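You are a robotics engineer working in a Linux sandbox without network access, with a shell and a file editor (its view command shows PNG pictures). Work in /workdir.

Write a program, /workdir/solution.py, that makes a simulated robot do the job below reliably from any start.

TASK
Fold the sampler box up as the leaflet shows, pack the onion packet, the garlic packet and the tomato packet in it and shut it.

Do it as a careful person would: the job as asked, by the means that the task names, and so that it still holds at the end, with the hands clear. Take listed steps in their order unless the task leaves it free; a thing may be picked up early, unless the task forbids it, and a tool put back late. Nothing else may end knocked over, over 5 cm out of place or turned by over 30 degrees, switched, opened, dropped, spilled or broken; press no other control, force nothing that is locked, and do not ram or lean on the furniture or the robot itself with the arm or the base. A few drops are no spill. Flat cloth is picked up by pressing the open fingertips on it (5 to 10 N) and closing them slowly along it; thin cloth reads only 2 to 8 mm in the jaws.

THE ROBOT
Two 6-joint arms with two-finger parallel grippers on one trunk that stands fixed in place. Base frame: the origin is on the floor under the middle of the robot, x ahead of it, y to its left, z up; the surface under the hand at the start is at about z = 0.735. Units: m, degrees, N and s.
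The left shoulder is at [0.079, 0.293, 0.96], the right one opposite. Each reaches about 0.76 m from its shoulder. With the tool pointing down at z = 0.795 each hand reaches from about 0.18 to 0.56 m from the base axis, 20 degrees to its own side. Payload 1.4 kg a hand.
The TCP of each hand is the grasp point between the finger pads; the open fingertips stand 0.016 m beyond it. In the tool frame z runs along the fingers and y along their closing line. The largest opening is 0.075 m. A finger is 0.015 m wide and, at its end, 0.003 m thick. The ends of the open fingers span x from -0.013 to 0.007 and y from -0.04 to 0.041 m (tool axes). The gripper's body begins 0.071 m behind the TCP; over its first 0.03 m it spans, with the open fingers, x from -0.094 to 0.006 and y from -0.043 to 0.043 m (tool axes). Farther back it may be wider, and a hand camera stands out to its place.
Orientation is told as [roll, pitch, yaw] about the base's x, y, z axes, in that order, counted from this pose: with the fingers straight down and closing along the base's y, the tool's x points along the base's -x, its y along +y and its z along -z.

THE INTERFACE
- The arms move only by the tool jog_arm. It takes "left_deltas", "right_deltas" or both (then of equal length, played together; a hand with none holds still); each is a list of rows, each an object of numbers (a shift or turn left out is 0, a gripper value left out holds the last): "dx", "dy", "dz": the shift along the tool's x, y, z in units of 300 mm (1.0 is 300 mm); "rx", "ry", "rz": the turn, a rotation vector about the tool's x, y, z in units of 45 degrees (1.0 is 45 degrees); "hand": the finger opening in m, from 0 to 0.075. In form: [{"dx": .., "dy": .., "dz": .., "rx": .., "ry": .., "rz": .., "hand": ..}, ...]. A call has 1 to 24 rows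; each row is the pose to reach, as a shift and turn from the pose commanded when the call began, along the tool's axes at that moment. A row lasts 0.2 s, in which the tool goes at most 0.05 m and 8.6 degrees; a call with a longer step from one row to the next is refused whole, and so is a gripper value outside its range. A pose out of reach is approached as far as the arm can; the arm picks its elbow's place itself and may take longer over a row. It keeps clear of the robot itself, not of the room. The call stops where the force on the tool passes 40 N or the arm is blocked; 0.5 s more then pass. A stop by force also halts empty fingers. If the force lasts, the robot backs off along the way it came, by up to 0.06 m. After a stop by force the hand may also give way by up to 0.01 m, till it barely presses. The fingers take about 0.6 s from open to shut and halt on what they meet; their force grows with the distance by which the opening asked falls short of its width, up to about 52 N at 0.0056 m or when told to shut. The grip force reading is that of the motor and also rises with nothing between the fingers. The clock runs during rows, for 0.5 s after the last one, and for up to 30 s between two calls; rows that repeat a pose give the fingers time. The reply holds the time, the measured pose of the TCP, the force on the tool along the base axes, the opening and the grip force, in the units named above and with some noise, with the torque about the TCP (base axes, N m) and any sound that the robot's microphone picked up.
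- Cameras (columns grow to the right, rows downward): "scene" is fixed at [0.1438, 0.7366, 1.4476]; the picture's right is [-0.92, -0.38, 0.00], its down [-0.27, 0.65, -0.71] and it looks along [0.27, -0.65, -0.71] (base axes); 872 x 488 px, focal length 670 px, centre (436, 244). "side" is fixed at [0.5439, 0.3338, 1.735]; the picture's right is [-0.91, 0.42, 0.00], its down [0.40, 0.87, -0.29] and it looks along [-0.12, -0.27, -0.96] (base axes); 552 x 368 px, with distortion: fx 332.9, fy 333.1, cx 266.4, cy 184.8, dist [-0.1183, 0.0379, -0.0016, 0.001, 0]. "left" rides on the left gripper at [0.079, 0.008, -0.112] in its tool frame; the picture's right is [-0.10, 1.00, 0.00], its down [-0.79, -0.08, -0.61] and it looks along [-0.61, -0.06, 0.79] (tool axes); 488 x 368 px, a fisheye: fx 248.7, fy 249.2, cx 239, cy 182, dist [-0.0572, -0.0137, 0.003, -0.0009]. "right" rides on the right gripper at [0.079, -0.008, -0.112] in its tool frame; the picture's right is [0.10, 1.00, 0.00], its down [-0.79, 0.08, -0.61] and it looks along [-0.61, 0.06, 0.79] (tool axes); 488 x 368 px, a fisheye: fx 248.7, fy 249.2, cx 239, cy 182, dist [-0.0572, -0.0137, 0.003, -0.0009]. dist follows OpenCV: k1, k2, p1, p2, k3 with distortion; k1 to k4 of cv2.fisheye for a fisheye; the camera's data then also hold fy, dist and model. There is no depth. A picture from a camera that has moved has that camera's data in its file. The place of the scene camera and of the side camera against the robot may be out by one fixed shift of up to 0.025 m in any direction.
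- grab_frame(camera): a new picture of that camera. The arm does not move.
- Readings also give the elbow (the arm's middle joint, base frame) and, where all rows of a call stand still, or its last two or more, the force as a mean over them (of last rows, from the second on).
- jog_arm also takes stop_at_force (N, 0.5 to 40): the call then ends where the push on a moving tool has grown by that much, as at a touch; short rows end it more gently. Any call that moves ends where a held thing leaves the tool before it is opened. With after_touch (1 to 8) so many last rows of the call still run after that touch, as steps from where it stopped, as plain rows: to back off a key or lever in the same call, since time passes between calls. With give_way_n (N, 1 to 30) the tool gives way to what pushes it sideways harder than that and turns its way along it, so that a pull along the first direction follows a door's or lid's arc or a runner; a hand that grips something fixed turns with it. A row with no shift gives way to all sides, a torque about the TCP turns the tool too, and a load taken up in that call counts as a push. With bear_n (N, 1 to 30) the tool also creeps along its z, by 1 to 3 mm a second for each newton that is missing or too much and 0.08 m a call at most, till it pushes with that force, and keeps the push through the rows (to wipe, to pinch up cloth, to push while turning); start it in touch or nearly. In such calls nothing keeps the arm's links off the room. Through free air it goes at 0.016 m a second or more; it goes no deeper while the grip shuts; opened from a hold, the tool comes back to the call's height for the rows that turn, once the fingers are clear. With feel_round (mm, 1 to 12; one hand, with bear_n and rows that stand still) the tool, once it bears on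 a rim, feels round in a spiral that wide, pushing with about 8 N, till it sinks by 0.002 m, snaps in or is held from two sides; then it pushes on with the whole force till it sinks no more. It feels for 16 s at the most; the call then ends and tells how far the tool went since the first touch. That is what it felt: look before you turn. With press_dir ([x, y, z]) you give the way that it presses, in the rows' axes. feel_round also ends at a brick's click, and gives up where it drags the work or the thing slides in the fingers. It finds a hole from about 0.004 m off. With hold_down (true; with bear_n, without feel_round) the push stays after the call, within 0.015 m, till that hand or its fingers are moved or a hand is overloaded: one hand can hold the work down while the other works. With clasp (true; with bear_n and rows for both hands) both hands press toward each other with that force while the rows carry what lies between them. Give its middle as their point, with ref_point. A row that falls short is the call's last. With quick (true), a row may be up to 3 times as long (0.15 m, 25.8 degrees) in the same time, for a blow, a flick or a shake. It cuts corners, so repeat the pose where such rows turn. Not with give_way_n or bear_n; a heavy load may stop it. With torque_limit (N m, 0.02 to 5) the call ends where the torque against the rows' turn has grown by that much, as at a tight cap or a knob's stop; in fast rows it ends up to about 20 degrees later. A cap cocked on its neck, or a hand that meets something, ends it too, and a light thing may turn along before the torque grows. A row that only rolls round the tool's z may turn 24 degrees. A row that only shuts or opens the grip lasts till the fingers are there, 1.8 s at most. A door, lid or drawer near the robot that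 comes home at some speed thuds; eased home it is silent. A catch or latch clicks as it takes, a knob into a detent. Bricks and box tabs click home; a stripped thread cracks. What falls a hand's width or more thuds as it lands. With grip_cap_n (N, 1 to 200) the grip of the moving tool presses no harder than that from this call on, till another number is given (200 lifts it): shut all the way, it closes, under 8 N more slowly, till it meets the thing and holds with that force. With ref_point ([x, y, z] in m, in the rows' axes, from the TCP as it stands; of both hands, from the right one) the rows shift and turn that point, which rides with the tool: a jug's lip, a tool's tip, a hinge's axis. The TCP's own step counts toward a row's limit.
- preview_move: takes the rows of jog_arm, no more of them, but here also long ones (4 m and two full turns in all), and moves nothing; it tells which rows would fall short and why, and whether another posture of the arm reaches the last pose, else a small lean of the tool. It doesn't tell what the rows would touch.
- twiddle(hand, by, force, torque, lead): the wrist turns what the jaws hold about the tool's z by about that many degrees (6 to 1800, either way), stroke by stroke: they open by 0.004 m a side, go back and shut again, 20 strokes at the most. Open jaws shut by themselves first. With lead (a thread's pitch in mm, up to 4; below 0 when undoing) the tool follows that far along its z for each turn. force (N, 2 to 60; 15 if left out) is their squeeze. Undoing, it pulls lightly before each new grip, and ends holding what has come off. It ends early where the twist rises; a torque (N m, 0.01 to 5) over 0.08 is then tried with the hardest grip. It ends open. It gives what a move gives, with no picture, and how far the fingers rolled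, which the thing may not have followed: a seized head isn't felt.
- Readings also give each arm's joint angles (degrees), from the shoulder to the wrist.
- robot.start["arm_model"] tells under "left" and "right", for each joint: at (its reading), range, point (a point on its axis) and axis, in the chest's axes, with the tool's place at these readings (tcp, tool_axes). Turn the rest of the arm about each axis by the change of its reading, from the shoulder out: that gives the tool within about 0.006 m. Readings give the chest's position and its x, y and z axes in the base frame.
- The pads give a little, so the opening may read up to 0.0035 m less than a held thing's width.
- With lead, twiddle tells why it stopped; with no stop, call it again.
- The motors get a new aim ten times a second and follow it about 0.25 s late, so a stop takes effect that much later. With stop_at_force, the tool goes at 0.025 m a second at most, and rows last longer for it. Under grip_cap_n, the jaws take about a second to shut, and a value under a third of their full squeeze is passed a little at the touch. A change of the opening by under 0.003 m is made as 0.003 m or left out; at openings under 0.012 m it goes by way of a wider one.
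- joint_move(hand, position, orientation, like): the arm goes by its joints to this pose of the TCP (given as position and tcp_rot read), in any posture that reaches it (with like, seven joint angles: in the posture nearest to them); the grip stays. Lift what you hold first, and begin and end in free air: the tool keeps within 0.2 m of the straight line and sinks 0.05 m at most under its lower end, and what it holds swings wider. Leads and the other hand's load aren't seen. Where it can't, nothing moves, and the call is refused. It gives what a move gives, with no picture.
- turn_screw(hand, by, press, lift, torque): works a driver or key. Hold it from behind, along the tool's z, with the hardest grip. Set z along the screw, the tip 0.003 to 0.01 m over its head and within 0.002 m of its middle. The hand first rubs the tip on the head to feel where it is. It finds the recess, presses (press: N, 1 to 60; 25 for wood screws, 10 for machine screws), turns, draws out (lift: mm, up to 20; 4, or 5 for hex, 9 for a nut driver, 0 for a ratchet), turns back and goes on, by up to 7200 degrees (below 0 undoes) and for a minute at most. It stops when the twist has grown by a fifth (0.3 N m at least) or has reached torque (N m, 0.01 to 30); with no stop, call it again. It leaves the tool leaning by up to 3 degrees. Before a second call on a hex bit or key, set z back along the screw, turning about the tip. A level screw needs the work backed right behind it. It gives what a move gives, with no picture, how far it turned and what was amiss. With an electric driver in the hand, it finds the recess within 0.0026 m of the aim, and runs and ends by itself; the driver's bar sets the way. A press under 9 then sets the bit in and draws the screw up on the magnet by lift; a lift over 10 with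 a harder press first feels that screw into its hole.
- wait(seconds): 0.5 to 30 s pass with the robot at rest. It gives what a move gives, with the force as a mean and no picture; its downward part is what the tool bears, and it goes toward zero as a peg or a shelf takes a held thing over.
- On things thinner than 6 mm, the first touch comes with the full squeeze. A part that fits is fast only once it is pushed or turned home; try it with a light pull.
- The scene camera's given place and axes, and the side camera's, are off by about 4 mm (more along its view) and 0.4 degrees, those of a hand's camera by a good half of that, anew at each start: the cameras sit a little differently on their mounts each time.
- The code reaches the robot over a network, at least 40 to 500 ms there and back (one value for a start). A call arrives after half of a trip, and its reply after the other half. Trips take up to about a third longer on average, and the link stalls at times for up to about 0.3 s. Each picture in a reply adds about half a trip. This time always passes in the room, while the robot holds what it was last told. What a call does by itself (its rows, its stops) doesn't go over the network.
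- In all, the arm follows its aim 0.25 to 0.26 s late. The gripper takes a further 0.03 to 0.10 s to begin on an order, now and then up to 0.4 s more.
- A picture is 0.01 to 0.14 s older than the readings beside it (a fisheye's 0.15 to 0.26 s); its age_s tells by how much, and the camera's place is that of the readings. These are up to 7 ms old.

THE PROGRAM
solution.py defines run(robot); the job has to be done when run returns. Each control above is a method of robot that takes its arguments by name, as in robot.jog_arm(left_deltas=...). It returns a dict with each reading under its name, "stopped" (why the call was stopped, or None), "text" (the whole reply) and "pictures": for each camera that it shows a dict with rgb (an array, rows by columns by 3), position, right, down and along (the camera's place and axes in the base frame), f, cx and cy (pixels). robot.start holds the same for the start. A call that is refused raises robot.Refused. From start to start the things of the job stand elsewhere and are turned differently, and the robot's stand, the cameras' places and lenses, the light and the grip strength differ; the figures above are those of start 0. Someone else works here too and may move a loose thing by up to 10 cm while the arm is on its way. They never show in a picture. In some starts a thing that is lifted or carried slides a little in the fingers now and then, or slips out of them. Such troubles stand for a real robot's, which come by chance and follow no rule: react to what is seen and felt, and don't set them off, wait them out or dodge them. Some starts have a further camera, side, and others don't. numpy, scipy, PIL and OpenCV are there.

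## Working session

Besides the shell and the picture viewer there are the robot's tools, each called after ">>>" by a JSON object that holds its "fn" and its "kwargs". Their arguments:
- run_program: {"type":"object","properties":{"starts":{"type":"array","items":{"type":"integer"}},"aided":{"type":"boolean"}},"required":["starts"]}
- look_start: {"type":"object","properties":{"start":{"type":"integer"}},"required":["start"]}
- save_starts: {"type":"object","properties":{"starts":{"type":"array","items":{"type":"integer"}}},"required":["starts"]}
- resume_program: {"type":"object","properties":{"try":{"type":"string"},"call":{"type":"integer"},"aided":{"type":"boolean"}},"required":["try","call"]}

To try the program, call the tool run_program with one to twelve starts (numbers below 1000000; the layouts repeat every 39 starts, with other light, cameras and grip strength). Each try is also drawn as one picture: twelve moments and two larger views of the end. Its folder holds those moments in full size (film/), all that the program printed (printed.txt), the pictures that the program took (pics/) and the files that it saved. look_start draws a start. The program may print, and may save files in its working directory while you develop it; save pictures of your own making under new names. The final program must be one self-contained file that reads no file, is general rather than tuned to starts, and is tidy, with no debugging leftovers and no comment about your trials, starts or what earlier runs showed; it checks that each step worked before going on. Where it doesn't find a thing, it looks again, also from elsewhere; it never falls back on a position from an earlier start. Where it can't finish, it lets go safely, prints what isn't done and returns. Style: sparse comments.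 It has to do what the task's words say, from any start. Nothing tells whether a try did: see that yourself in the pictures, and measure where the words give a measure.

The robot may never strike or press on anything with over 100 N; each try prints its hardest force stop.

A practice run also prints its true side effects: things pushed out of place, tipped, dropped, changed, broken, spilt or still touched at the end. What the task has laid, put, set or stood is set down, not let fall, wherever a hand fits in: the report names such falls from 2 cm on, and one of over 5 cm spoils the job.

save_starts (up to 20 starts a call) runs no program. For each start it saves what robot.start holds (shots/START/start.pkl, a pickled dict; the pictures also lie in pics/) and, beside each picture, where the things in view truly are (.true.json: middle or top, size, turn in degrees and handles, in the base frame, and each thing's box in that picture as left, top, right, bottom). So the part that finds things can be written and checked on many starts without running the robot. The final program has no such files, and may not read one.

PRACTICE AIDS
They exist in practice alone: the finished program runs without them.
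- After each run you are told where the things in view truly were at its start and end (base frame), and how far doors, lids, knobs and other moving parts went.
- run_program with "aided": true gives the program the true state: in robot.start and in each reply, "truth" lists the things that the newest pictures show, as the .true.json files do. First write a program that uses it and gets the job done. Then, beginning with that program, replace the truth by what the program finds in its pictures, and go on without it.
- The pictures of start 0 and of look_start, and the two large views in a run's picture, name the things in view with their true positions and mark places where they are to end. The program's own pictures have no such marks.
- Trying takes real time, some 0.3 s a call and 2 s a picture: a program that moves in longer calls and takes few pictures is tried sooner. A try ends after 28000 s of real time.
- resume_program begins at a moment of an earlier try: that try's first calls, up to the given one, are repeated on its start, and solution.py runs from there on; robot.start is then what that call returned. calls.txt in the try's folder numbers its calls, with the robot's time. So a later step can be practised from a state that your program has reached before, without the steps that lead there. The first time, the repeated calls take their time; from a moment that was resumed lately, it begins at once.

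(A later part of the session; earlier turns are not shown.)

>>> {"fn": "run_program", "kwargs": {"starts": [120,173,176,177,181,182,184,185,186,187,188,189], "aided": true}}

```text
start 120: the program ran to its end; ended at 1742 s after 1272 calls; force stops 0; side effects: none; picture: runs/094_start120/film.png
truly, at the start (base frame, m): sampler box middle [0.476, -0.072, 0.736], turned -36.0 degrees; onion packet middle [0.53, -0.349, 0.751], turned 15.0 degrees; sampler box inside top [0.477, -0.07, 0.738], turned -36.0 degrees; garlic packet middle [0.613, -0.322, 0.751], turned 18.0 degrees; tomato packet middle [0.697, -0.295, 0.751], turned 21.0 degrees; sampler box left front ear middle [0.323, -0.078, 0.736], turned to -0.0 degrees (shut 90.0, open 0.0); sampler box left side middle [0.378, -0.001, 0.736], turned to 0.0 degrees (shut 90.0, open 0.0); sampler box left back ear middle [0.433, 0.073, 0.736], turned to 0.0 degrees (shut 90.0, open 0.0); sampler box front wall middle [0.421, -0.147, 0.736], turned to -0.0 degrees (shut 90.0, open 0.0); sampler box wall top middle [0.405, -0.168, 0.736], turned to -0.0 degrees (shut 90.0, open 0.0); sampler box inner wall middle [0.39, -0.19, 0.736], turned to 0.0 degrees (shut 90.0, open 0.0); sampler box back wall middle [0.53, 0.003, 0.736], turned to -0.0 degrees (shut 90.0, open 0.0); sampler box left lid wing middle [0.495, 0.141, 0.736], turned to 0.0 degrees (shut 90.0, open 0.0); sampler box right front ear middle [0.517, -0.219, 0.736], turned to -0.0 degrees (shut 90.0, open 0.0); sampler box lid middle [0.582, 0.074, 0.736], turned to -0.0 degrees (shut 90.0, open 0.0); sampler box right side middle [0.573, -0.142, 0.736], turned to 0.0 degrees (shut 90.0, open 0.0)
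truly, at the end (base frame, m): sampler box inside top [0.449, -0.007, 0.738], turned 19.0 degrees; sampler box back wall middle [0.428, 0.058, 0.76], turned to 87.5 degrees (shut 90.0, open 0.0); sampler box wall top middle [0.471, -0.072, 0.784], turned to 89.4 degrees (shut 90.0, open 0.0); sampler box left side middle [0.359, -0.04, 0.76], turned to 90.2 degrees (shut 90.0, open 0.0); sampler box front wall middle [0.472, -0.075, 0.76], turned to 89.4 degrees (shut 90.0, open 0.0); sampler box inner wall middle [0.47, -0.068, 0.76], turned to 89.7 degrees (shut 90.0, open 0.0); sampler box lid flap middle [0.468, -0.064, 0.758], turned to 84.4 degrees (shut 90.0, open 0.0); packet tray middle [0.613, -0.322, 0.74], turned -72.0 degrees; sampler box lid middle [0.448, -0.002, 0.78], turned to 95.2 degrees (shut 90.0, open 0.0); sampler box right side middle [0.542, 0.022, 0.76], turned to 89.7 degrees (shut 90.0, open 0.0)
truly, parts that move: sampler box left front ear turns from 90 (shut) to 0 (open) degrees: -0 at the start, -17.5 to 124 on the way, 89.6 at the end; sampler box left side turns from 90 (shut) to 0 (open) degrees: 0 at the start, 0 to 144.3 on the way, 90.2 at the end; sampler box left back ear turns from 90 (shut) to 0 (open) degrees: 0 at the start, -17.8 to 169.5 on the way, 89.4 at the end; sampler box front wall turns from 90 (shut) to 0 (open) degrees: -0 at the start, -1.5 to 92.9 on the way, 89.4 at the end; sampler box wall top turns from 90 (shut) to 0 (open) degrees: -0 at the start, -0.3 to 115.4 on the way, 89.4 at the end; sampler box inner wall turns from 90 (shut) to 0 (open) degrees: 0 at the start, -7.3 to 110.3 on the way, 89.7 at the end; sampler box back wall turns from 90 (shut) to 0 (open) degrees: -0 at the start, -2.6 to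 90.6 on the way, 87.5 at the end; sampler box left lid wing turns from 90 (shut) to 0 (open) degrees: 0 at the start, 0 to 152.2 on the way, 87.8 at the end

start 173: the program ran to its end; ended at 2470 s after 1447 calls; force stops 0; side effects: none; picture: runs/094_start173/film.png
truly, at the start (base frame, m): sampler box middle [0.402, 0.133, 0.736], turned -8.0 degrees; onion packet middle [0.401, -0.296, 0.751], turned 103.0 degrees; sampler box inside top [0.402, 0.135, 0.738], turned -8.0 degrees; garlic packet middle [0.377, -0.212, 0.751], turned 106.0 degrees; tomato packet middle [0.352, -0.127, 0.751], turned 109.0 degrees; sampler box left front ear middle [0.269, 0.056, 0.736], turned to -0.0 degrees (shut 90.0, open 0.0); packet tray middle [0.377, -0.212, 0.74], turned 16.0 degrees; sampler box left side middle [0.283, 0.15, 0.736], turned to 0.0 degrees (shut 90.0, open 0.0); sampler box front wall middle [0.388, 0.041, 0.736], turned to -0.0 degrees (shut 90.0, open 0.0); sampler box wall top middle [0.385, 0.015, 0.736], turned to -0.0 degrees (shut 90.0, open 0.0); sampler box inner wall middle [0.381, -0.012, 0.736], turned to 0.0 degrees (shut 90.0, open 0.0); sampler box left back ear middle [0.296, 0.241, 0.736], turned to 0.0 degrees (shut 90.0, open 0.0); sampler box back wall middle [0.415, 0.225, 0.736], turned to -0.0 degrees (shut 90.0, open 0.0); sampler box right front ear middle [0.507, 0.022, 0.736], turned to -0.0 degrees (shut 90.0, open 0.0); sampler box right side middle [0.521, 0.116, 0.736], turned to 0.0 degrees (shut 90.0, open 0.0); sampler box left lid wing middle [0.319, 0.33, 0.736], turned to 0.0 degrees (shut 90.0, open 0.0)
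truly, at the end (base frame, m): sampler box inside top [0.344, 0.072, 0.738], turned 14.0 degrees; packet tray middle [0.377, -0.212, 0.74], turned 16.0 degrees; sampler box back wall middle [0.328, 0.139, 0.76], turned to 87.5 degrees (shut 90.0, open 0.0); sampler box lid middle [0.343, 0.077, 0.78], turned to 95.4 degrees (shut 90.0, open 0.0); sampler box right side middle [0.438, 0.094, 0.76], turned to 90.3 degrees (shut 90.0, open 0.0); sampler box left lid wing middle [0.254, 0.053, 0.762], turned to 89.5 degrees (shut 90.0, open 0.0); sampler box left side middle [0.251, 0.047, 0.76], turned to 89.8 degrees (shut 90.0, open 0.0); sampler box wall top middle [0.361, 0.006, 0.784], turned to 88.8 degrees (shut 90.0, open 0.0); sampler box inner wall middle [0.36, 0.01, 0.761], turned to 90.3 degrees (shut 90.0, open 0.0); sampler box front wall middle [0.362, 0.003, 0.76], turned to 89.4 degrees (shut 90.0, open 0.0)
truly, parts that move: sampler box left front ear turns from 90 (shut) to 0 (open) degrees: -0 at the start, -17.2 to 123.8 on the way, 89.6 at the end; sampler box left side turns from 90 (shut) to 0 (open) degrees: 0 at the start, 0 to 144.2 on the way, 89.8 at the end; sampler box front wall turns from 90 (shut) to 0 (open) degrees: -0 at the start, -5.3 to 90.9 on the way, 89.4 at the end; sampler box wall top turns from 90 (shut) to 0 (open) degrees: -0 at the start, -0.2 to 101.6 on the way, 88.8 at the end; sampler box inner wall turns from 90 (shut) to 0 (open) degrees: 0 at the start, -7.3 to 110.9 on the way, 90.3 at the end; sampler box left back ear turns from 90 (shut) to 0 (open) degrees: 0 at the start, -17.6 to 161.7 on the way, 89.5 at the end; sampler box back wall turns from 90 (shut) to 0 (open) degrees: -0 at the start, -1.7 to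 90.6 on the way, 87.5 at the end; sampler box right front ear turns from 90 (shut) to 0 (open) degrees: -0 at the start, -22.4 to 128.6 on the way, 89.6 at the end

start 176: the program ran to its end; ended at 1563 s after 1091 calls; force stops 0; side effects: none; picture: runs/094_start176/film.png
truly, at the start (base frame, m): sampler box middle [0.342, 0.111, 0.736], turned -12.0 degrees; onion packet middle [0.524, -0.096, 0.751], turned -150.0 degrees; sampler box inside top [0.342, 0.112, 0.738], turned -12.0 degrees; garlic packet middle [0.45, -0.144, 0.751], turned -147.0 degrees; tomato packet middle [0.376, -0.191, 0.751], turned -144.0 degrees; sampler box back wall middle [0.361, 0.201, 0.736], turned to -0.0 degrees (shut 90.0, open 0.0); packet tray middle [0.45, -0.144, 0.74], turned 123.0 degrees; sampler box right back ear middle [0.478, 0.176, 0.736], turned to 0.0 degrees (shut 90.0, open 0.0); sampler box lid middle [0.379, 0.287, 0.736], turned to -0.0 degrees (shut 90.0, open 0.0); sampler box left back ear middle [0.244, 0.226, 0.736], turned to 0.0 degrees (shut 90.0, open 0.0); sampler box right side middle [0.459, 0.085, 0.736], turned to 0.0 degrees (shut 90.0, open 0.0); sampler box left side middle [0.224, 0.136, 0.736], turned to 0.0 degrees (shut 90.0, open 0.0); sampler box inner wall middle [0.311, -0.032, 0.736], turned to 0.0 degrees (shut 90.0, open 0.0); sampler box front wall middle [0.322, 0.02, 0.736], turned to -0.0 degrees (shut 90.0, open 0.0); sampler box wall top middle [0.317, -0.006, 0.736], turned to -0.0 degrees (shut 90.0, open 0.0); sampler box right lid wing middle [0.487, 0.267, 0.736], turned to 0.0 degrees (shut 90.0, open 0.0)
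truly, at the end (base frame, m): sampler box inside top [0.352, 0.087, 0.738], turned -19.0 degrees; sampler box back wall middle [0.375, 0.152, 0.76], turned to 87.5 degrees (shut 90.0, open 0.0); sampler box left lid wing middle [0.266, 0.12, 0.763], turned to 88.7 degrees (shut 90.0, open 0.0); sampler box left side middle [0.26, 0.117, 0.76], turned to 89.7 degrees (shut 90.0, open 0.0); sampler box lid middle [0.354, 0.092, 0.781], turned to 95.0 degrees (shut 90.0, open 0.0); packet tray middle [0.45, -0.144, 0.74], turned 123.0 degrees; sampler box wall top middle [0.33, 0.023, 0.784], turned to 90.3 degrees (shut 90.0, open 0.0); sampler box inner wall middle [0.332, 0.027, 0.76], turned to 88.8 degrees (shut 90.0, open 0.0); sampler box front wall middle [0.329, 0.02, 0.76], turned to 89.4 degrees (shut 90.0, open 0.0); sampler box right side middle [0.443, 0.054, 0.76], turned to 89.7 degrees (shut 90.0, open 0.0)
truly, parts that move: sampler box back wall turns from 90 (shut) to 0 (open) degrees: -0 at the start, -2.1 to 90.6 on the way, 87.5 at the end; sampler box right back ear turns from 90 (shut) to 0 (open) degrees: 0 at the start, -6.6 to 167.1 on the way, 89.4 at the end; sampler box lid turns from 90 (shut) to 0 (open) degrees: -0 at the start, -1.1 to 95 on the way, 95 at the end; sampler box left back ear turns from 90 (shut) to 0 (open) degrees: 0 at the start, -24.7 to 154.6 on the way, 89.4 at the end; sampler box right side turns from 90 (shut) to 0 (open) degrees: 0 at the start, 0 to 139 on the way, 89.7 at the end; sampler box left side turns from 90 (shut) to 0 (open) degrees: 0 at the start, 0 to 147.1 on the way, 89.7 at the end; sampler box inner wall turns from 90 (shut) to 0 (open) degrees: 0 at the start, -7.4 to 111.4 on the way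, 88.8 at the end; sampler box front wall turns from 90 (shut) to 0 (open) degrees: -0 at the start, -3.8 to 93.6 on the way, 89.4 at the end

start 177: the program ran to its end; ended at 1753 s after 1213 calls; force stops 0; side effects: none; picture: runs/094_start177/film.png
truly, at the start (base frame, m): sampler box middle [0.428, 0.129, 0.736], turned -107.0 degrees; onion packet middle [0.428, -0.231, 0.751], turned 26.0 degrees; sampler box inside top [0.43, 0.128, 0.738], turned -107.0 degrees; garlic packet middle [0.505, -0.189, 0.751], turned 29.0 degrees; tomato packet middle [0.582, -0.146, 0.751], turned 32.0 degrees; sampler box front wall middle [0.339, 0.155, 0.736], turned to -0.0 degrees (shut 90.0, open 0.0); sampler box wall top middle [0.313, 0.163, 0.736], turned to -0.0 degrees (shut 90.0, open 0.0); sampler box inner wall middle [0.288, 0.17, 0.736], turned to -0.0 degrees (shut 90.0, open 0.0); sampler box left front ear middle [0.371, 0.271, 0.736], turned to -0.0 degrees (shut 90.0, open 0.0); sampler box right front ear middle [0.303, 0.041, 0.736], turned to -0.0 degrees (shut 90.0, open 0.0); sampler box left side middle [0.462, 0.244, 0.736], turned to 0.0 degrees (shut 90.0, open 0.0); sampler box right side middle [0.394, 0.013, 0.736], turned to 0.0 degrees (shut 90.0, open 0.0); sampler box back wall middle [0.517, 0.102, 0.736], turned to -0.0 degrees (shut 90.0, open 0.0); packet tray middle [0.505, -0.189, 0.74], turned -61.0 degrees; sampler box left back ear middle [0.551, 0.217, 0.736], turned to 0.0 degrees (shut 90.0, open 0.0); sampler box right back ear middle [0.482, -0.013, 0.736], turned to 0.0 degrees (shut 90.0, open 0.0)
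truly, at the end (base frame, m): sampler box inside top [0.389, 0.049, 0.738], turned -20.0 degrees; packet tray middle [0.506, -0.191, 0.74], turned -62.0 degrees; sampler box left lid wing middle [0.302, 0.083, 0.762], turned to 87.9 degrees (shut 90.0, open 0.0); sampler box back wall middle [0.412, 0.113, 0.76], turned to 87.5 degrees (shut 90.0, open 0.0); sampler box left side middle [0.297, 0.08, 0.76], turned to 90.6 degrees (shut 90.0, open 0.0); sampler box lid middle [0.39, 0.054, 0.78], turned to 95.4 degrees (shut 90.0, open 0.0); sampler box wall top middle [0.366, -0.015, 0.784], turned to 83.3 degrees (shut 90.0, open 0.0); sampler box front wall middle [0.365, -0.018, 0.76], turned to 89.4 degrees (shut 90.0, open 0.0); sampler box inner wall middle [0.367, -0.011, 0.761], turned to 95.7 degrees (shut 90.0, open 0.0); sampler box right side middle [0.479, 0.015, 0.76], turned to 89.8 degrees (shut 90.0, open 0.0)
truly, parts that move: sampler box front wall turns from 90 (shut) to 0 (open) degrees: -0 at the start, -1.1 to 95.8 on the way, 89.4 at the end; sampler box wall top turns from 90 (shut) to 0 (open) degrees: -0 at the start, -0.4 to 84.9 on the way, 83.3 at the end; sampler box inner wall turns from 90 (shut) to 0 (open) degrees: -0 at the start, -12.7 to 128.7 on the way, 95.7 at the end; sampler box left front ear turns from 90 (shut) to 0 (open) degrees: -0 at the start, -6.7 to 122.4 on the way, 89.6 at the end; sampler box right front ear turns from 90 (shut) to 0 (open) degrees: -0 at the start, -9.2 to 123.4 on the way, 89.6 at the end; sampler box left side turns from 90 (shut) to 0 (open) degrees: 0 at the start, 0 to 139.3 on the way, 90.6 at the end; sampler box right side turns from 90 (shut) to 0 (open) degrees: 0 at the start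, 0 to 140.7 on the way, 89.8 at the end; sampler box back wall turns from 90 (shut) to 0 (open) degrees: -0 at the start, -0.7 to 90.6 on the way, 87.5 at the end

start 181: the program ran to its end; ended at 1451 s after 994 calls; force stops 0; side effects: none; picture: runs/094_start181/film.png
truly, at the start (base frame, m): sampler box middle [0.421, 0.272, 0.736], turned -69.0 degrees; onion packet middle [0.417, -0.221, 0.751], turned 80.0 degrees; sampler box inside top [0.423, 0.273, 0.738], turned -69.0 degrees; garlic packet middle [0.428, -0.133, 0.751], turned 83.0 degrees; tomato packet middle [0.439, -0.046, 0.751], turned 86.0 degrees; sampler box front wall middle [0.335, 0.24, 0.736], turned to -0.0 degrees (shut 90.0, open 0.0); sampler box wall top middle [0.31, 0.23, 0.736], turned to -0.0 degrees (shut 90.0, open 0.0); sampler box inner wall middle [0.285, 0.221, 0.736], turned to 0.0 degrees (shut 90.0, open 0.0); sampler box right front ear middle [0.375, 0.127, 0.736], turned to -0.0 degrees (shut 90.0, open 0.0); packet tray middle [0.428, -0.133, 0.74], turned -7.0 degrees; sampler box right side middle [0.464, 0.16, 0.736], turned to 0.0 degrees (shut 90.0, open 0.0); sampler box left front ear middle [0.29, 0.351, 0.736], turned to -0.0 degrees (shut 90.0, open 0.0); sampler box left side middle [0.379, 0.385, 0.736], turned to 0.0 degrees (shut 90.0, open 0.0); sampler box back wall middle [0.508, 0.305, 0.736], turned to -0.0 degrees (shut 90.0, open 0.0); sampler box right back ear middle [0.55, 0.193, 0.736], turned to 0.0 degrees (shut 90.0, open 0.0); sampler box left back ear middle [0.465, 0.417, 0.736], turned to 0.0 degrees (shut 90.0, open 0.0)
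truly, at the end (base frame, m): sampler box inside top [0.338, 0.161, 0.738], turned 14.0 degrees; sampler box back wall middle [0.321, 0.228, 0.76], turned to 87.5 degrees (shut 90.0, open 0.0); sampler box lid middle [0.336, 0.167, 0.78], turned to 95.2 degrees (shut 90.0, open 0.0); sampler box left lid wing middle [0.247, 0.141, 0.763], turned to 87.8 degrees (shut 90.0, open 0.0); sampler box left side middle [0.245, 0.136, 0.76], turned to 89.7 degrees (shut 90.0, open 0.0); sampler box right side middle [0.431, 0.184, 0.76], turned to 91.0 degrees (shut 90.0, open 0.0); sampler box wall top middle [0.355, 0.096, 0.784], turned to 90.1 degrees (shut 90.0, open 0.0); sampler box inner wall middle [0.354, 0.1, 0.76], turned to 89.1 degrees (shut 90.0, open 0.0); sampler box front wall middle [0.355, 0.093, 0.76], turned to 89.4 degrees (shut 90.0, open 0.0); packet tray middle [0.428, -0.133, 0.74], turned -7.0 degrees
truly, parts that move: sampler box front wall turns from 90 (shut) to 0 (open) degrees: -0 at the start, -0.2 to 91.6 on the way, 89.4 at the end; sampler box wall top turns from 90 (shut) to 0 (open) degrees: -0 at the start, -0.5 to 113 on the way, 90.1 at the end; sampler box inner wall turns from 90 (shut) to 0 (open) degrees: 0 at the start, -7.5 to 110.6 on the way, 89.1 at the end; sampler box right front ear turns from 90 (shut) to 0 (open) degrees: -0 at the start, -30.3 to 124.6 on the way, 89.6 at the end; sampler box right side turns from 90 (shut) to 0 (open) degrees: 0 at the start, 0 to 149.2 on the way, 91 at the end; sampler box left front ear turns from 90 (shut) to 0 (open) degrees: -0 at the start, -6 to 127.3 on the way, 89.6 at the end; sampler box left side turns from 90 (shut) to 0 (open) degrees: 0 at the start, 0 to 138.7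 on the way, 89.7 at the end; sampler box back wall turns from 90 (shut) to 0 (open) degrees: -0 at the start, -1.2 to 90.6 on the way, 87.5 at the end

start 182: the program ran to its end; ended at 1920 s after 979 calls; force stops 0; side effects: none; picture: runs/094_start182/film.png
truly, at the start (base frame, m): sampler box middle [0.332, 0.078, 0.736], turned -137.0 degrees; onion packet middle [0.453, -0.453, 0.751], turned 104.0 degrees; sampler box inside top [0.333, 0.077, 0.738], turned -137.0 degrees; garlic packet middle [0.428, -0.368, 0.751], turned 107.0 degrees; tomato packet middle [0.403, -0.284, 0.751], turned 110.0 degrees; sampler box right side middle [0.244, -0.004, 0.736], turned to 0.0 degrees (shut 90.0, open 0.0); sampler box right back ear middle [0.306, -0.071, 0.736], turned to 0.0 degrees (shut 90.0, open 0.0); sampler box right front ear middle [0.18, 0.066, 0.736], turned to -0.0 degrees (shut 90.0, open 0.0); sampler box back wall middle [0.395, 0.01, 0.736], turned to -0.0 degrees (shut 90.0, open 0.0); sampler box front wall middle [0.269, 0.146, 0.736], turned to -0.0 degrees (shut 90.0, open 0.0); sampler box wall top middle [0.251, 0.166, 0.736], turned to -0.0 degrees (shut 90.0, open 0.0); sampler box right lid wing middle [0.376, -0.131, 0.736], turned to 0.0 degrees (shut 90.0, open 0.0); packet tray middle [0.428, -0.368, 0.74], turned 17.0 degrees; sampler box inner wall middle [0.233, 0.185, 0.736], turned to 0.0 degrees (shut 90.0, open 0.0); sampler box lid middle [0.454, -0.055, 0.736], turned to -0.0 degrees (shut 90.0, open 0.0); sampler box left side middle [0.421, 0.159, 0.736], turned to 0.0 degrees (shut 90.0, open 0.0)
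truly, at the end (base frame, m): sampler box middle [0.309, 0.081, 0.736], turned -144.0 degrees; sampler box inside top [0.31, 0.08, 0.738], turned -144.0 degrees; sampler box wall top middle [0.27, 0.134, 0.784], turned to 88.8 degrees (shut 90.0, open 0.0); packet tray middle [0.428, -0.368, 0.74], turned 17.0 degrees; sampler box front wall middle [0.268, 0.137, 0.76], turned to 89.4 degrees (shut 90.0, open 0.0); sampler box inner wall middle [0.273, 0.131, 0.761], turned to 90.4 degrees (shut 90.0, open 0.0); sampler box lid flap middle [0.275, 0.128, 0.758], turned to 84.2 degrees (shut 90.0, open 0.0); sampler box left side middle [0.387, 0.137, 0.76], turned to 91.1 degrees (shut 90.0, open 0.0); sampler box lid middle [0.313, 0.075, 0.78], turned to 95.4 degrees (shut 90.0, open 0.0); sampler box back wall middle [0.35, 0.024, 0.76], turned to 87.5 degrees (shut 90.0, open 0.0); sampler box right lid wing middle [0.237, 0.023, 0.763], turned to 89.2 degrees (shut 90.0, open 0.0); sampler box right side middle [0.231, 0.024, 0.76], turned to 89.7 degrees (shut 90.0, open 0.0); sampler box right back ear middle [0.291, -0.014, 0.76], turned to 89.6 degrees (shut 90.0, open 0.0)
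truly, parts that move: sampler box right side turns from 90 (shut) to 0 (open) degrees: 0 at the start, 0 to 140 on the way, 89.7 at the end; sampler box right back ear turns from 90 (shut) to 0 (open) degrees: 0 at the start, -8.3 to 163.4 on the way, 89.6 at the end; sampler box right front ear turns from 90 (shut) to 0 (open) degrees: -0 at the start, -8 to 124.2 on the way, 89.6 at the end; sampler box back wall turns from 90 (shut) to 0 (open) degrees: -0 at the start, -3.5 to 90.7 on the way, 87.5 at the end; sampler box front wall turns from 90 (shut) to 0 (open) degrees: -0 at the start, -6.8 to 93.2 on the way, 89.4 at the end; sampler box wall top turns from 90 (shut) to 0 (open) degrees: -0 at the start, -0.4 to 96.9 on the way, 88.8 at the end; sampler box right lid wing turns from 90 (shut) to 0 (open) degrees: 0 at the start, 0 to 157.9 on the way, 89.2 at the end; sampler box inner wall turns from 90 (shut) to 0 (open) degrees: 0 at the start, -17.5 to 109.5 on the way, 90.4 at the end

start 184: the program ran to its end; ended at 2464 s after 1606 calls; force stops 3, the hardest at 43 N; side effects: none; picture: runs/094_start184/film.png
truly, at the start (base frame, m): sampler box middle [0.464, 0.077, 0.736], turned -81.0 degrees; onion packet middle [0.678, -0.231, 0.751], turned -116.0 degrees; sampler box inside top [0.465, 0.078, 0.738], turned -81.0 degrees; garlic packet middle [0.644, -0.312, 0.751], turned -113.0 degrees; tomato packet middle [0.61, -0.393, 0.751], turned -110.0 degrees; sampler box inner wall middle [0.319, 0.054, 0.736], turned to -0.0 degrees (shut 90.0, open 0.0); sampler box wall top middle [0.345, 0.058, 0.736], turned to -0.0 degrees (shut 90.0, open 0.0); sampler box front wall middle [0.372, 0.062, 0.736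], turned to -0.0 degrees (shut 90.0, open 0.0); sampler box left front ear middle [0.35, 0.18, 0.736], turned to -0.0 degrees (shut 90.0, open 0.0); sampler box right front ear middle [0.389, -0.056, 0.736], turned to -0.0 degrees (shut 90.0, open 0.0); sampler box left side middle [0.444, 0.196, 0.736], turned to 0.0 degrees (shut 90.0, open 0.0); sampler box right side middle [0.483, -0.041, 0.736], turned to 0.0 degrees (shut 90.0, open 0.0); sampler box back wall middle [0.555, 0.093, 0.736], turned to -0.0 degrees (shut 90.0, open 0.0); sampler box left back ear middle [0.535, 0.211, 0.736], turned to 0.0 degrees (shut 90.0, open 0.0); sampler box right back ear middle [0.574, -0.026, 0.736], turned to 0.0 degrees (shut 90.0, open 0.0); sampler box lid middle [0.641, 0.107, 0.736], turned to -0.0 degrees (shut 90.0, open 0.0)
truly, at the end (base frame, m): sampler box inside top [0.42, 0.263, 0.738], turned 158.0 degrees; sampler box right lid wing middle [0.333, 0.296, 0.766], turned to 87.9 degrees (shut 90.0, open 0.0); sampler box right side middle [0.331, 0.3, 0.76], turned to 89.1 degrees (shut 90.0, open 0.0); sampler box lid middle [0.418, 0.259, 0.784], turned to 91.4 degrees (shut 90.0, open 0.0); sampler box wall top middle [0.445, 0.326, 0.784], turned to 87.9 degrees (shut 90.0, open 0.0); sampler box inner wall middle [0.444, 0.322, 0.761], turned to 91.2 degrees (shut 90.0, open 0.0); sampler box front wall middle [0.446, 0.329, 0.76], turned to 89.4 degrees (shut 90.0, open 0.0); sampler box back wall middle [0.395, 0.2, 0.76], turned to 88.3 degrees (shut 90.0, open 0.0); sampler box left lid wing middle [0.52, 0.221, 0.79], turned to -19.1 degrees (shut 90.0, open 0.0); sampler box left side middle [0.511, 0.229, 0.76], turned to 89.1 degrees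 (shut 90.0, open 0.0); packet tray middle [0.644, -0.312, 0.74], turned 157.0 degrees
truly, parts that move: sampler box inner wall turns from 90 (shut) to 0 (open) degrees: -0 at the start, -3 to 110.4 on the way, 91.2 at the end; sampler box wall top turns from 90 (shut) to 0 (open) degrees: -0 at the start, -1.8 to 131.6 on the way, 87.9 at the end; sampler box front wall turns from 90 (shut) to 0 (open) degrees: -0 at the start, -1.1 to 94.9 on the way, 89.4 at the end; sampler box left front ear turns from 90 (shut) to 0 (open) degrees: -0 at the start, -5.1 to 124.7 on the way, 89.6 at the end; sampler box right front ear turns from 90 (shut) to 0 (open) degrees: -0 at the start, -19.6 to 123.8 on the way, 89.6 at the end; sampler box left side turns from 90 (shut) to 0 (open) degrees: 0 at the start, 0 to 138.1 on the way, 89.1 at the end; sampler box right side turns from 90 (shut) to 0 (open) degrees: 0 at the start, 0 to 145.2 on the way, 89.1 at the end; sampler box back wall turns from 90 (shut) to 0 (open) degrees: -0 at the start, -0.7 to 90.9 on the way, 88.3 at the end

start 185: the program ran to its end; ended at 1626 s after 1128 calls; force stops 0; side effects: none; picture: runs/094_start185/film.png
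truly, at the start (base frame, m): sampler box middle [0.379, 0.184, 0.736], turned -88.0 degrees; onion packet middle [0.551, -0.16, 0.751], turned 146.0 degrees; sampler box inside top [0.38, 0.184, 0.738], turned -88.0 degrees; garlic packet middle [0.475, -0.115, 0.751], turned 149.0 degrees; tomato packet middle [0.399, -0.071, 0.751], turned 152.0 degrees; sampler box front wall middle [0.286, 0.18, 0.736], turned to -0.0 degrees (shut 90.0, open 0.0); sampler box wall top middle [0.259, 0.179, 0.736], turned to -0.0 degrees (shut 90.0, open 0.0); sampler box inner wall middle [0.233, 0.178, 0.736], turned to 0.0 degrees (shut 90.0, open 0.0); sampler box right front ear middle [0.288, 0.06, 0.736], turned to -0.0 degrees (shut 90.0, open 0.0); sampler box right side middle [0.383, 0.064, 0.736], turned to 0.0 degrees (shut 90.0, open 0.0); sampler box left front ear middle [0.279, 0.3, 0.736], turned to -0.0 degrees (shut 90.0, open 0.0); sampler box left side middle [0.374, 0.304, 0.736], turned to 0.0 degrees (shut 90.0, open 0.0); sampler box back wall middle [0.471, 0.187, 0.736], turned to -0.0 degrees (shut 90.0, open 0.0); sampler box right back ear middle [0.475, 0.067, 0.736], turned to 0.0 degrees (shut 90.0, open 0.0); sampler box left back ear middle [0.466, 0.307, 0.736], turned to 0.0 degrees (shut 90.0, open 0.0); sampler box lid middle [0.559, 0.19, 0.736], turned to -0.0 degrees (shut 90.0, open 0.0)
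truly, at the end (base frame, m): sampler box inside top [0.325, 0.12, 0.738], turned -3.0 degrees; sampler box back wall middle [0.328, 0.188, 0.76], turned to 87.5 degrees (shut 90.0, open 0.0); sampler box left back ear middle [0.258, 0.188, 0.76], turned to 89.5 degrees (shut 90.0, open 0.0); sampler box lid middle [0.325, 0.125, 0.78], turned to 95.4 degrees (shut 90.0, open 0.0); sampler box left lid wing middle [0.233, 0.128, 0.762], turned to 89.0 degrees (shut 90.0, open 0.0); sampler box left side middle [0.228, 0.123, 0.76], turned to 89.7 degrees (shut 90.0, open 0.0); sampler box right side middle [0.421, 0.113, 0.76], turned to 90.4 degrees (shut 90.0, open 0.0); sampler box wall top middle [0.321, 0.052, 0.784], turned to 89.8 degrees (shut 90.0, open 0.0); sampler box inner wall middle [0.321, 0.056, 0.76], turned to 89.3 degrees (shut 90.0, open 0.0); sampler box front wall middle [0.321, 0.049, 0.76], turned to 89.4 degrees (shut 90.0, open 0.0); packet tray middle [0.475, -0.115, 0.74], turned 59.0 degrees
truly, parts that move: sampler box front wall turns from 90 (shut) to 0 (open) degrees: -0 at the start, -0.2 to 93.3 on the way, 89.4 at the end; sampler box wall top turns from 90 (shut) to 0 (open) degrees: -0 at the start, -0 to 115.8 on the way, 89.8 at the end; sampler box inner wall turns from 90 (shut) to 0 (open) degrees: 0 at the start, -7.3 to 110.3 on the way, 89.3 at the end; sampler box right front ear turns from 90 (shut) to 0 (open) degrees: -0 at the start, -7.8 to 124.2 on the way, 89.6 at the end; sampler box right side turns from 90 (shut) to 0 (open) degrees: 0 at the start, 0 to 140 on the way, 90.4 at the end; sampler box left front ear turns from 90 (shut) to 0 (open) degrees: -0 at the start, -3.8 to 124.9 on the way, 89.6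 at the end; sampler box left side turns from 90 (shut) to 0 (open) degrees: 0 at the start, 0 to 137.3 on the way, 89.7 at the end; sampler box back wall turns from 90 (shut) to 0 (open) degrees: -0 at the start, -2.7 to 90.6 on the way, 87.5 at the end

start 186: the program ran to its end; ended at 1723 s after 1151 calls; force stops 0; side effects: none; picture: runs/094_start186/film.png
truly, at the start (base frame, m): sampler box middle [0.373, 0.094, 0.736], turned -61.0 degrees; onion packet middle [0.348, -0.154, 0.751], turned -7.0 degrees; sampler box inside top [0.374, 0.095, 0.738], turned -61.0 degrees; garlic packet middle [0.435, -0.161, 0.751], turned -4.0 degrees; tomato packet middle [0.523, -0.167, 0.751], turned -1.0 degrees; sampler box wall top middle [0.268, 0.036, 0.736], turned to -0.0 degrees (shut 90.0, open 0.0); sampler box front wall middle [0.292, 0.049, 0.736], turned to -0.0 degrees (shut 90.0, open 0.0); sampler box inner wall middle [0.245, 0.023, 0.736], turned to -0.0 degrees (shut 90.0, open 0.0); sampler box left front ear middle [0.232, 0.153, 0.736], turned to -0.0 degrees (shut 90.0, open 0.0); sampler box right front ear middle [0.348, -0.057, 0.736], turned to -0.0 degrees (shut 90.0, open 0.0); packet tray middle [0.435, -0.161, 0.74], turned -94.0 degrees; sampler box left side middle [0.315, 0.199, 0.736], turned to 0.0 degrees (shut 90.0, open 0.0); sampler box right side middle [0.431, -0.011, 0.736], turned to 0.0 degrees (shut 90.0, open 0.0); sampler box back wall middle [0.454, 0.139, 0.736], turned to -0.0 degrees (shut 90.0, open 0.0); sampler box left back ear middle [0.395, 0.244, 0.736], turned to 0.0 degrees (shut 90.0, open 0.0); sampler box right back ear middle [0.512, 0.034, 0.736], turned to 0.0 degrees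 (shut 90.0, open 0.0)
truly, at the end (base frame, m): sampler box inside top [0.386, 0.108, 0.738], turned -14.0 degrees; sampler box left back ear middle [0.333, 0.187, 0.76], turned to 89.5 degrees (shut 90.0, open 0.0); sampler box back wall middle [0.402, 0.175, 0.76], turned to 87.5 degrees (shut 90.0, open 0.0); sampler box left lid wing middle [0.298, 0.133, 0.763], turned to 92.8 degrees (shut 90.0, open 0.0); sampler box left side middle [0.292, 0.13, 0.76], turned to 89.7 degrees (shut 90.0, open 0.0); sampler box lid middle [0.387, 0.113, 0.78], turned to 95.2 degrees (shut 90.0, open 0.0); packet tray middle [0.435, -0.161, 0.74], turned -94.0 degrees; sampler box wall top middle [0.37, 0.042, 0.784], turned to 89.6 degrees (shut 90.0, open 0.0); sampler box inner wall middle [0.371, 0.046, 0.76], turned to 89.5 degrees (shut 90.0, open 0.0); sampler box front wall middle [0.369, 0.039, 0.76], turned to 89.4 degrees (shut 90.0, open 0.0); sampler box right side middle [0.479, 0.084, 0.76], turned to 89.7 degrees (shut 90.0, open 0.0)
truly, parts that move: sampler box wall top turns from 90 (shut) to 0 (open) degrees: -0 at the start, -0.3 to 111.2 on the way, 89.6 at the end; sampler box front wall turns from 90 (shut) to 0 (open) degrees: -0 at the start, -0.5 to 91.3 on the way, 89.4 at the end; sampler box inner wall turns from 90 (shut) to 0 (open) degrees: -0 at the start, -3.5 to 109.4 on the way, 89.5 at the end; sampler box left front ear turns from 90 (shut) to 0 (open) degrees: -0 at the start, -17 to 124.5 on the way, 89.6 at the end; sampler box right front ear turns from 90 (shut) to 0 (open) degrees: -0 at the start, -8.4 to 122.8 on the way, 89.6 at the end; sampler box left side turns from 90 (shut) to 0 (open) degrees: 0 at the start, 0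 to 144.1 on the way, 89.7 at the end; sampler box right side turns from 90 (shut) to 0 (open) degrees: 0 at the start, 0 to 140.2 on the way, 89.7 at the end; sampler box back wall turns from 90 (shut) to 0 (open) degrees: -0 at the start, -4.4 to 90.6 on the way, 87.5 at the end

start 187: the program ran to its end; ended at 1616 s after 1065 calls; force stops 0; side effects: none; picture: runs/094_start187/film.png
truly, at the start (base frame, m): sampler box middle [0.487, 0.28, 0.736], turned -39.0 degrees; onion packet middle [0.555, 0.006, 0.751], turned -124.0 degrees; sampler box inside top [0.488, 0.281, 0.738], turned -39.0 degrees; garlic packet middle [0.511, -0.07, 0.751], turned -121.0 degrees; tomato packet middle [0.466, -0.146, 0.751], turned -118.0 degrees; sampler box left front ear middle [0.334, 0.282, 0.736], turned to -0.0 degrees (shut 90.0, open 0.0); sampler box inner wall middle [0.395, 0.166, 0.736], turned to 0.0 degrees (shut 90.0, open 0.0); sampler box wall top middle [0.412, 0.187, 0.736], turned to -0.0 degrees (shut 90.0, open 0.0); sampler box front wall middle [0.429, 0.208, 0.736], turned to -0.0 degrees (shut 90.0, open 0.0); sampler box left side middle [0.394, 0.356, 0.736], turned to 0.0 degrees (shut 90.0, open 0.0); sampler box right front ear middle [0.521, 0.13, 0.736], turned to -0.0 degrees (shut 90.0, open 0.0); sampler box left back ear middle [0.452, 0.427, 0.736], turned to 0.0 degrees (shut 90.0, open 0.0); sampler box back wall middle [0.546, 0.352, 0.736], turned to -0.0 degrees (shut 90.0, open 0.0); sampler box right side middle [0.581, 0.204, 0.736], turned to 0.0 degrees (shut 90.0, open 0.0); sampler box left lid wing middle [0.518, 0.491, 0.736], turned to 0.0 degrees (shut 90.0, open 0.0); sampler box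 right back ear middle [0.639, 0.276, 0.736], turned to 0.0 degrees (shut 90.0, open 0.0)
truly, at the end (base frame, m): sampler box inside top [0.379, 0.13, 0.738], turned -4.0 degrees; sampler box back wall middle [0.384, 0.198, 0.76], turned to 87.6 degrees (shut 90.0, open 0.0); sampler box left lid wing middle [0.287, 0.14, 0.762], turned to 88.7 degrees (shut 90.0, open 0.0); sampler box lid middle [0.379, 0.135, 0.78], turned to 95.3 degrees (shut 90.0, open 0.0); sampler box left side middle [0.282, 0.135, 0.76], turned to 90.6 degrees (shut 90.0, open 0.0); sampler box wall top middle [0.374, 0.062, 0.784], turned to 88.9 degrees (shut 90.0, open 0.0); sampler box right lid wing middle [0.471, 0.126, 0.762], turned to 87.8 degrees (shut 90.0, open 0.0); sampler box lid flap middle [0.374, 0.07, 0.758], turned to 84.3 degrees (shut 90.0, open 0.0); sampler box right side middle [0.475, 0.121, 0.76], turned to 90.0 degrees (shut 90.0, open 0.0); sampler box inner wall middle [0.374, 0.066, 0.761], turned to 90.2 degrees (shut 90.0, open 0.0); sampler box front wall middle [0.373, 0.059, 0.76], turned to 89.4 degrees (shut 90.0, open 0.0); packet tray middle [0.511, -0.07, 0.74], turned 149.0 degrees
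truly, parts that move: sampler box left front ear turns from 90 (shut) to 0 (open) degrees: -0 at the start, -21.4 to 123.3 on the way, 89.6 at the end; sampler box inner wall turns from 90 (shut) to 0 (open) degrees: 0 at the start, -3.6 to 110.2 on the way, 90.2 at the end; sampler box wall top turns from 90 (shut) to 0 (open) degrees: -0 at the start, -0.4 to 109.4 on the way, 88.9 at the end; sampler box front wall turns from 90 (shut) to 0 (open) degrees: -0 at the start, -0.2 to 91.1 on the way, 89.4 at the end; sampler box left side turns from 90 (shut) to 0 (open) degrees: 0 at the start, 0 to 146 on the way, 90.6 at the end; sampler box right front ear turns from 90 (shut) to 0 (open) degrees: -0 at the start, -27.5 to 123.9 on the way, 89.6 at the end; sampler box left back ear turns from 90 (shut) to 0 (open) degrees: 0 at the start, -21.7 to 163.7 on the way, 89.5 at the end; sampler box back wall turns from 90 (shut) to 0 (open) degrees: -0 at the start, -1.2 to 90.6 on the way, 87.6 at the end

start 188: the program ran to its end; ended at 1443 s after 928 calls; force stops 1, the hardest at 40 N; side effects: none; picture: runs/094_start188/film.png
truly, at the start (base frame, m): sampler box middle [0.496, 0.081, 0.736], turned 73.0 degrees; onion packet middle [0.331, -0.339, 0.751], turned 21.0 degrees; sampler box inside top [0.495, 0.082, 0.738], turned 73.0 degrees; garlic packet middle [0.411, -0.303, 0.751], turned 24.0 degrees; tomato packet middle [0.492, -0.268, 0.751], turned 27.0 degrees; sampler box left lid wing middle [0.289, 0.029, 0.736], turned to 0.0 degrees (shut 90.0, open 0.0); packet tray middle [0.411, -0.303, 0.74], turned -66.0 degrees; sampler box left back ear middle [0.374, -0.007, 0.736], turned to 0.0 degrees (shut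 90.0, open 0.0); sampler box lid middle [0.323, 0.133, 0.736], turned to -0.0 degrees (shut 90.0, open 0.0); sampler box lid flap middle [0.244, 0.157, 0.736], turned to 0.0 degrees (shut 90.0, open 0.0); sampler box back wall middle [0.407, 0.108, 0.736], turned to -0.0 degrees (shut 90.0, open 0.0); sampler box left side middle [0.462, -0.034, 0.736], turned to 0.0 degrees (shut 90.0, open 0.0); sampler box right lid wing middle [0.352, 0.239, 0.736], turned to 0.0 degrees (shut 90.0, open 0.0); sampler box right back ear middle [0.442, 0.223, 0.736], turned to 0.0 degrees (shut 90.0, open 0.0); sampler box left front ear middle [0.553, -0.061, 0.736], turned to -0.0 degrees (shut 90.0, open 0.0); sampler box right side middle [0.53, 0.197, 0.736], turned to 0.0 degrees (shut 90.0, open 0.0)
truly, at the end (base frame, m): sampler box inside top [0.39, 0.02, 0.738], turned 16.0 degrees; packet tray middle [0.411, -0.303, 0.74], turned -66.0 degrees; sampler box back wall middle [0.372, 0.086, 0.76], turned to 87.5 degrees (shut 90.0, open 0.0); sampler box wall top middle [0.409, -0.045, 0.784], turned to 89.0 degrees (shut 90.0, open 0.0); sampler box lid middle [0.389, 0.025, 0.78], turned to 95.4 degrees (shut 90.0, open 0.0); sampler box front wall middle [0.41, -0.048, 0.76], turned to 89.4 degrees (shut 90.0, open 0.0); sampler box inner wall middle [0.408, -0.041, 0.761], turned to 90.2 degrees (shut 90.0, open 0.0); sampler box lid flap middle [0.406, -0.037, 0.758], turned to 84.2 degrees (shut 90.0, open 0.0); sampler box left lid wing middle [0.302, -0.001, 0.762], turned to 94.5 degrees (shut 90.0, open 0.0); sampler box left side middle [0.298, -0.007, 0.76], turned to 89.7 degrees (shut 90.0, open 0.0); sampler box right side middle [0.484, 0.045, 0.76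], turned to 89.7 degrees (shut 90.0, open 0.0)
truly, parts that move: sampler box left lid wing turns from 90 (shut) to 0 (open) degrees: 0 at the start, 0 to 163.9 on the way, 94.5 at the end; sampler box left back ear turns from 90 (shut) to 0 (open) degrees: 0 at the start, -7.7 to 161.1 on the way, 89.5 at the end; sampler box lid turns from 90 (shut) to 0 (open) degrees: -0 at the start, -0.5 to 95.4 on the way, 95.4 at the end; sampler box lid flap turns from 90 (shut) to 0 (open) degrees: 0 at the start, 0 to 116.7 on the way, 84.2 at the end; sampler box back wall turns from 90 (shut) to 0 (open) degrees: -0 at the start, -3.6 to 90.6 on the way, 87.5 at the end; sampler box left side turns from 90 (shut) to 0 (open) degrees: 0 at the start, 0 to 139.8 on the way, 89.7 at the end; sampler box right lid wing turns from 90 (shut) to 0 (open) degrees: 0 at the start, 0 to 155.8 on the way, 89.4 at the end; sampler box right back ear turns from 90 (shut) to 0 (open) degrees: 0 at the start, -9.8 to 162.8 on the way, 89.6 at the end

start 189: the program ran to its end; ended at 1830 s after 1214 calls; force stops 0; side effects: none; picture: runs/094_start189/film.png
truly, at the start (base frame, m): sampler box middle [0.381, 0.175, 0.736], turned -82.0 degrees; onion packet middle [0.384, -0.046, 0.751], turned -97.0 degrees; sampler box inside top [0.383, 0.175, 0.738], turned -82.0 degrees; garlic packet middle [0.378, -0.134, 0.751], turned -94.0 degrees; tomato packet middle [0.373, -0.222, 0.751], turned -91.0 degrees; packet tray middle [0.378, -0.134, 0.74], turned 176.0 degrees; sampler box front wall middle [0.289, 0.162, 0.736], turned to -0.0 degrees (shut 90.0, open 0.0); sampler box wall top middle [0.262, 0.158, 0.736], turned to -0.0 degrees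 (shut 90.0, open 0.0); sampler box inner wall middle [0.236, 0.154, 0.736], turned to -0.0 degrees (shut 90.0, open 0.0); sampler box right front ear middle [0.304, 0.042, 0.736], turned to -0.0 degrees (shut 90.0, open 0.0); sampler box left front ear middle [0.27, 0.28, 0.736], turned to -0.0 degrees (shut 90.0, open 0.0); sampler box right side middle [0.398, 0.055, 0.736], turned to 0.0 degrees (shut 90.0, open 0.0); sampler box left side middle [0.364, 0.294, 0.736], turned to 0.0 degrees (shut 90.0, open 0.0); sampler box back wall middle [0.473, 0.187, 0.736], turned to -0.0 degrees (shut 90.0, open 0.0); sampler box right back ear middle [0.489, 0.069, 0.736], turned to 0.0 degrees (shut 90.0, open 0.0); sampler box left back ear middle [0.456, 0.306, 0.736], turned to 0.0 degrees (shut 90.0, open 0.0)
truly, at the end (base frame, m): sampler box middle [0.349, 0.123, 0.736], turned 18.0 degrees; sampler box inside top [0.348, 0.125, 0.738], turned 18.0 degrees; sampler box back wall middle [0.327, 0.19, 0.76], turned to 87.5 degrees (shut 90.0, open 0.0); sampler box lid middle [0.347, 0.13, 0.78], turned to 95.2 degrees (shut 90.0, open 0.0); sampler box right lid wing middle [0.435, 0.156, 0.763], turned to 90.6 degrees (shut 90.0, open 0.0); sampler box left lid wing middle [0.259, 0.1, 0.763], turned to 89.5 degrees (shut 90.0, open 0.0); packet tray middle [0.378, -0.134, 0.74], turned 176.0 degrees; sampler box right side middle [0.441, 0.152, 0.76], turned to 89.7 degrees (shut 90.0, open 0.0); sampler box left side middle [0.257, 0.094, 0.76], turned to 89.7 degrees (shut 90.0, open 0.0); sampler box wall top middle [0.369, 0.06, 0.784], turned to 89.8 degrees (shut 90.0, open 0.0); sampler box lid flap middle [0.366, 0.068, 0.758], turned to 84.4 degrees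 (shut 90.0, open 0.0); sampler box inner wall middle [0.367, 0.064, 0.76], turned to 89.3 degrees (shut 90.0, open 0.0); sampler box front wall middle [0.37, 0.057, 0.76], turned to 89.4 degrees (shut 90.0, open 0.0)
truly, parts that move: sampler box front wall turns from 90 (shut) to 0 (open) degrees: -0 at the start, -0.2 to 93.1 on the way, 89.4 at the end; sampler box wall top turns from 90 (shut) to 0 (open) degrees: -0 at the start, -0.1 to 103.7 on the way, 89.8 at the end; sampler box inner wall turns from 90 (shut) to 0 (open) degrees: -0 at the start, -9.7 to 111 on the way, 89.3 at the end; sampler box right front ear turns from 90 (shut) to 0 (open) degrees: -0 at the start, -7.8 to 123.2 on the way, 89.6 at the end; sampler box left front ear turns from 90 (shut) to 0 (open) degrees: -0 at the start, -6.5 to 123.5 on the way, 89.6 at the end; sampler box right side turns from 90 (shut) to 0 (open) degrees: 0 at the start, 0 to 140 on the way, 89.7 at the end; sampler box left side turns from 90 (shut) to 0 (open) degrees: 0 at the start, 0 to 139 on the way, 89.7 at the end; sampler box back wall turns from 90 (shut) to 0 (open) degrees: -0 at the start, -3.2 to 90.6 on the way, 87.5 at the end
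```

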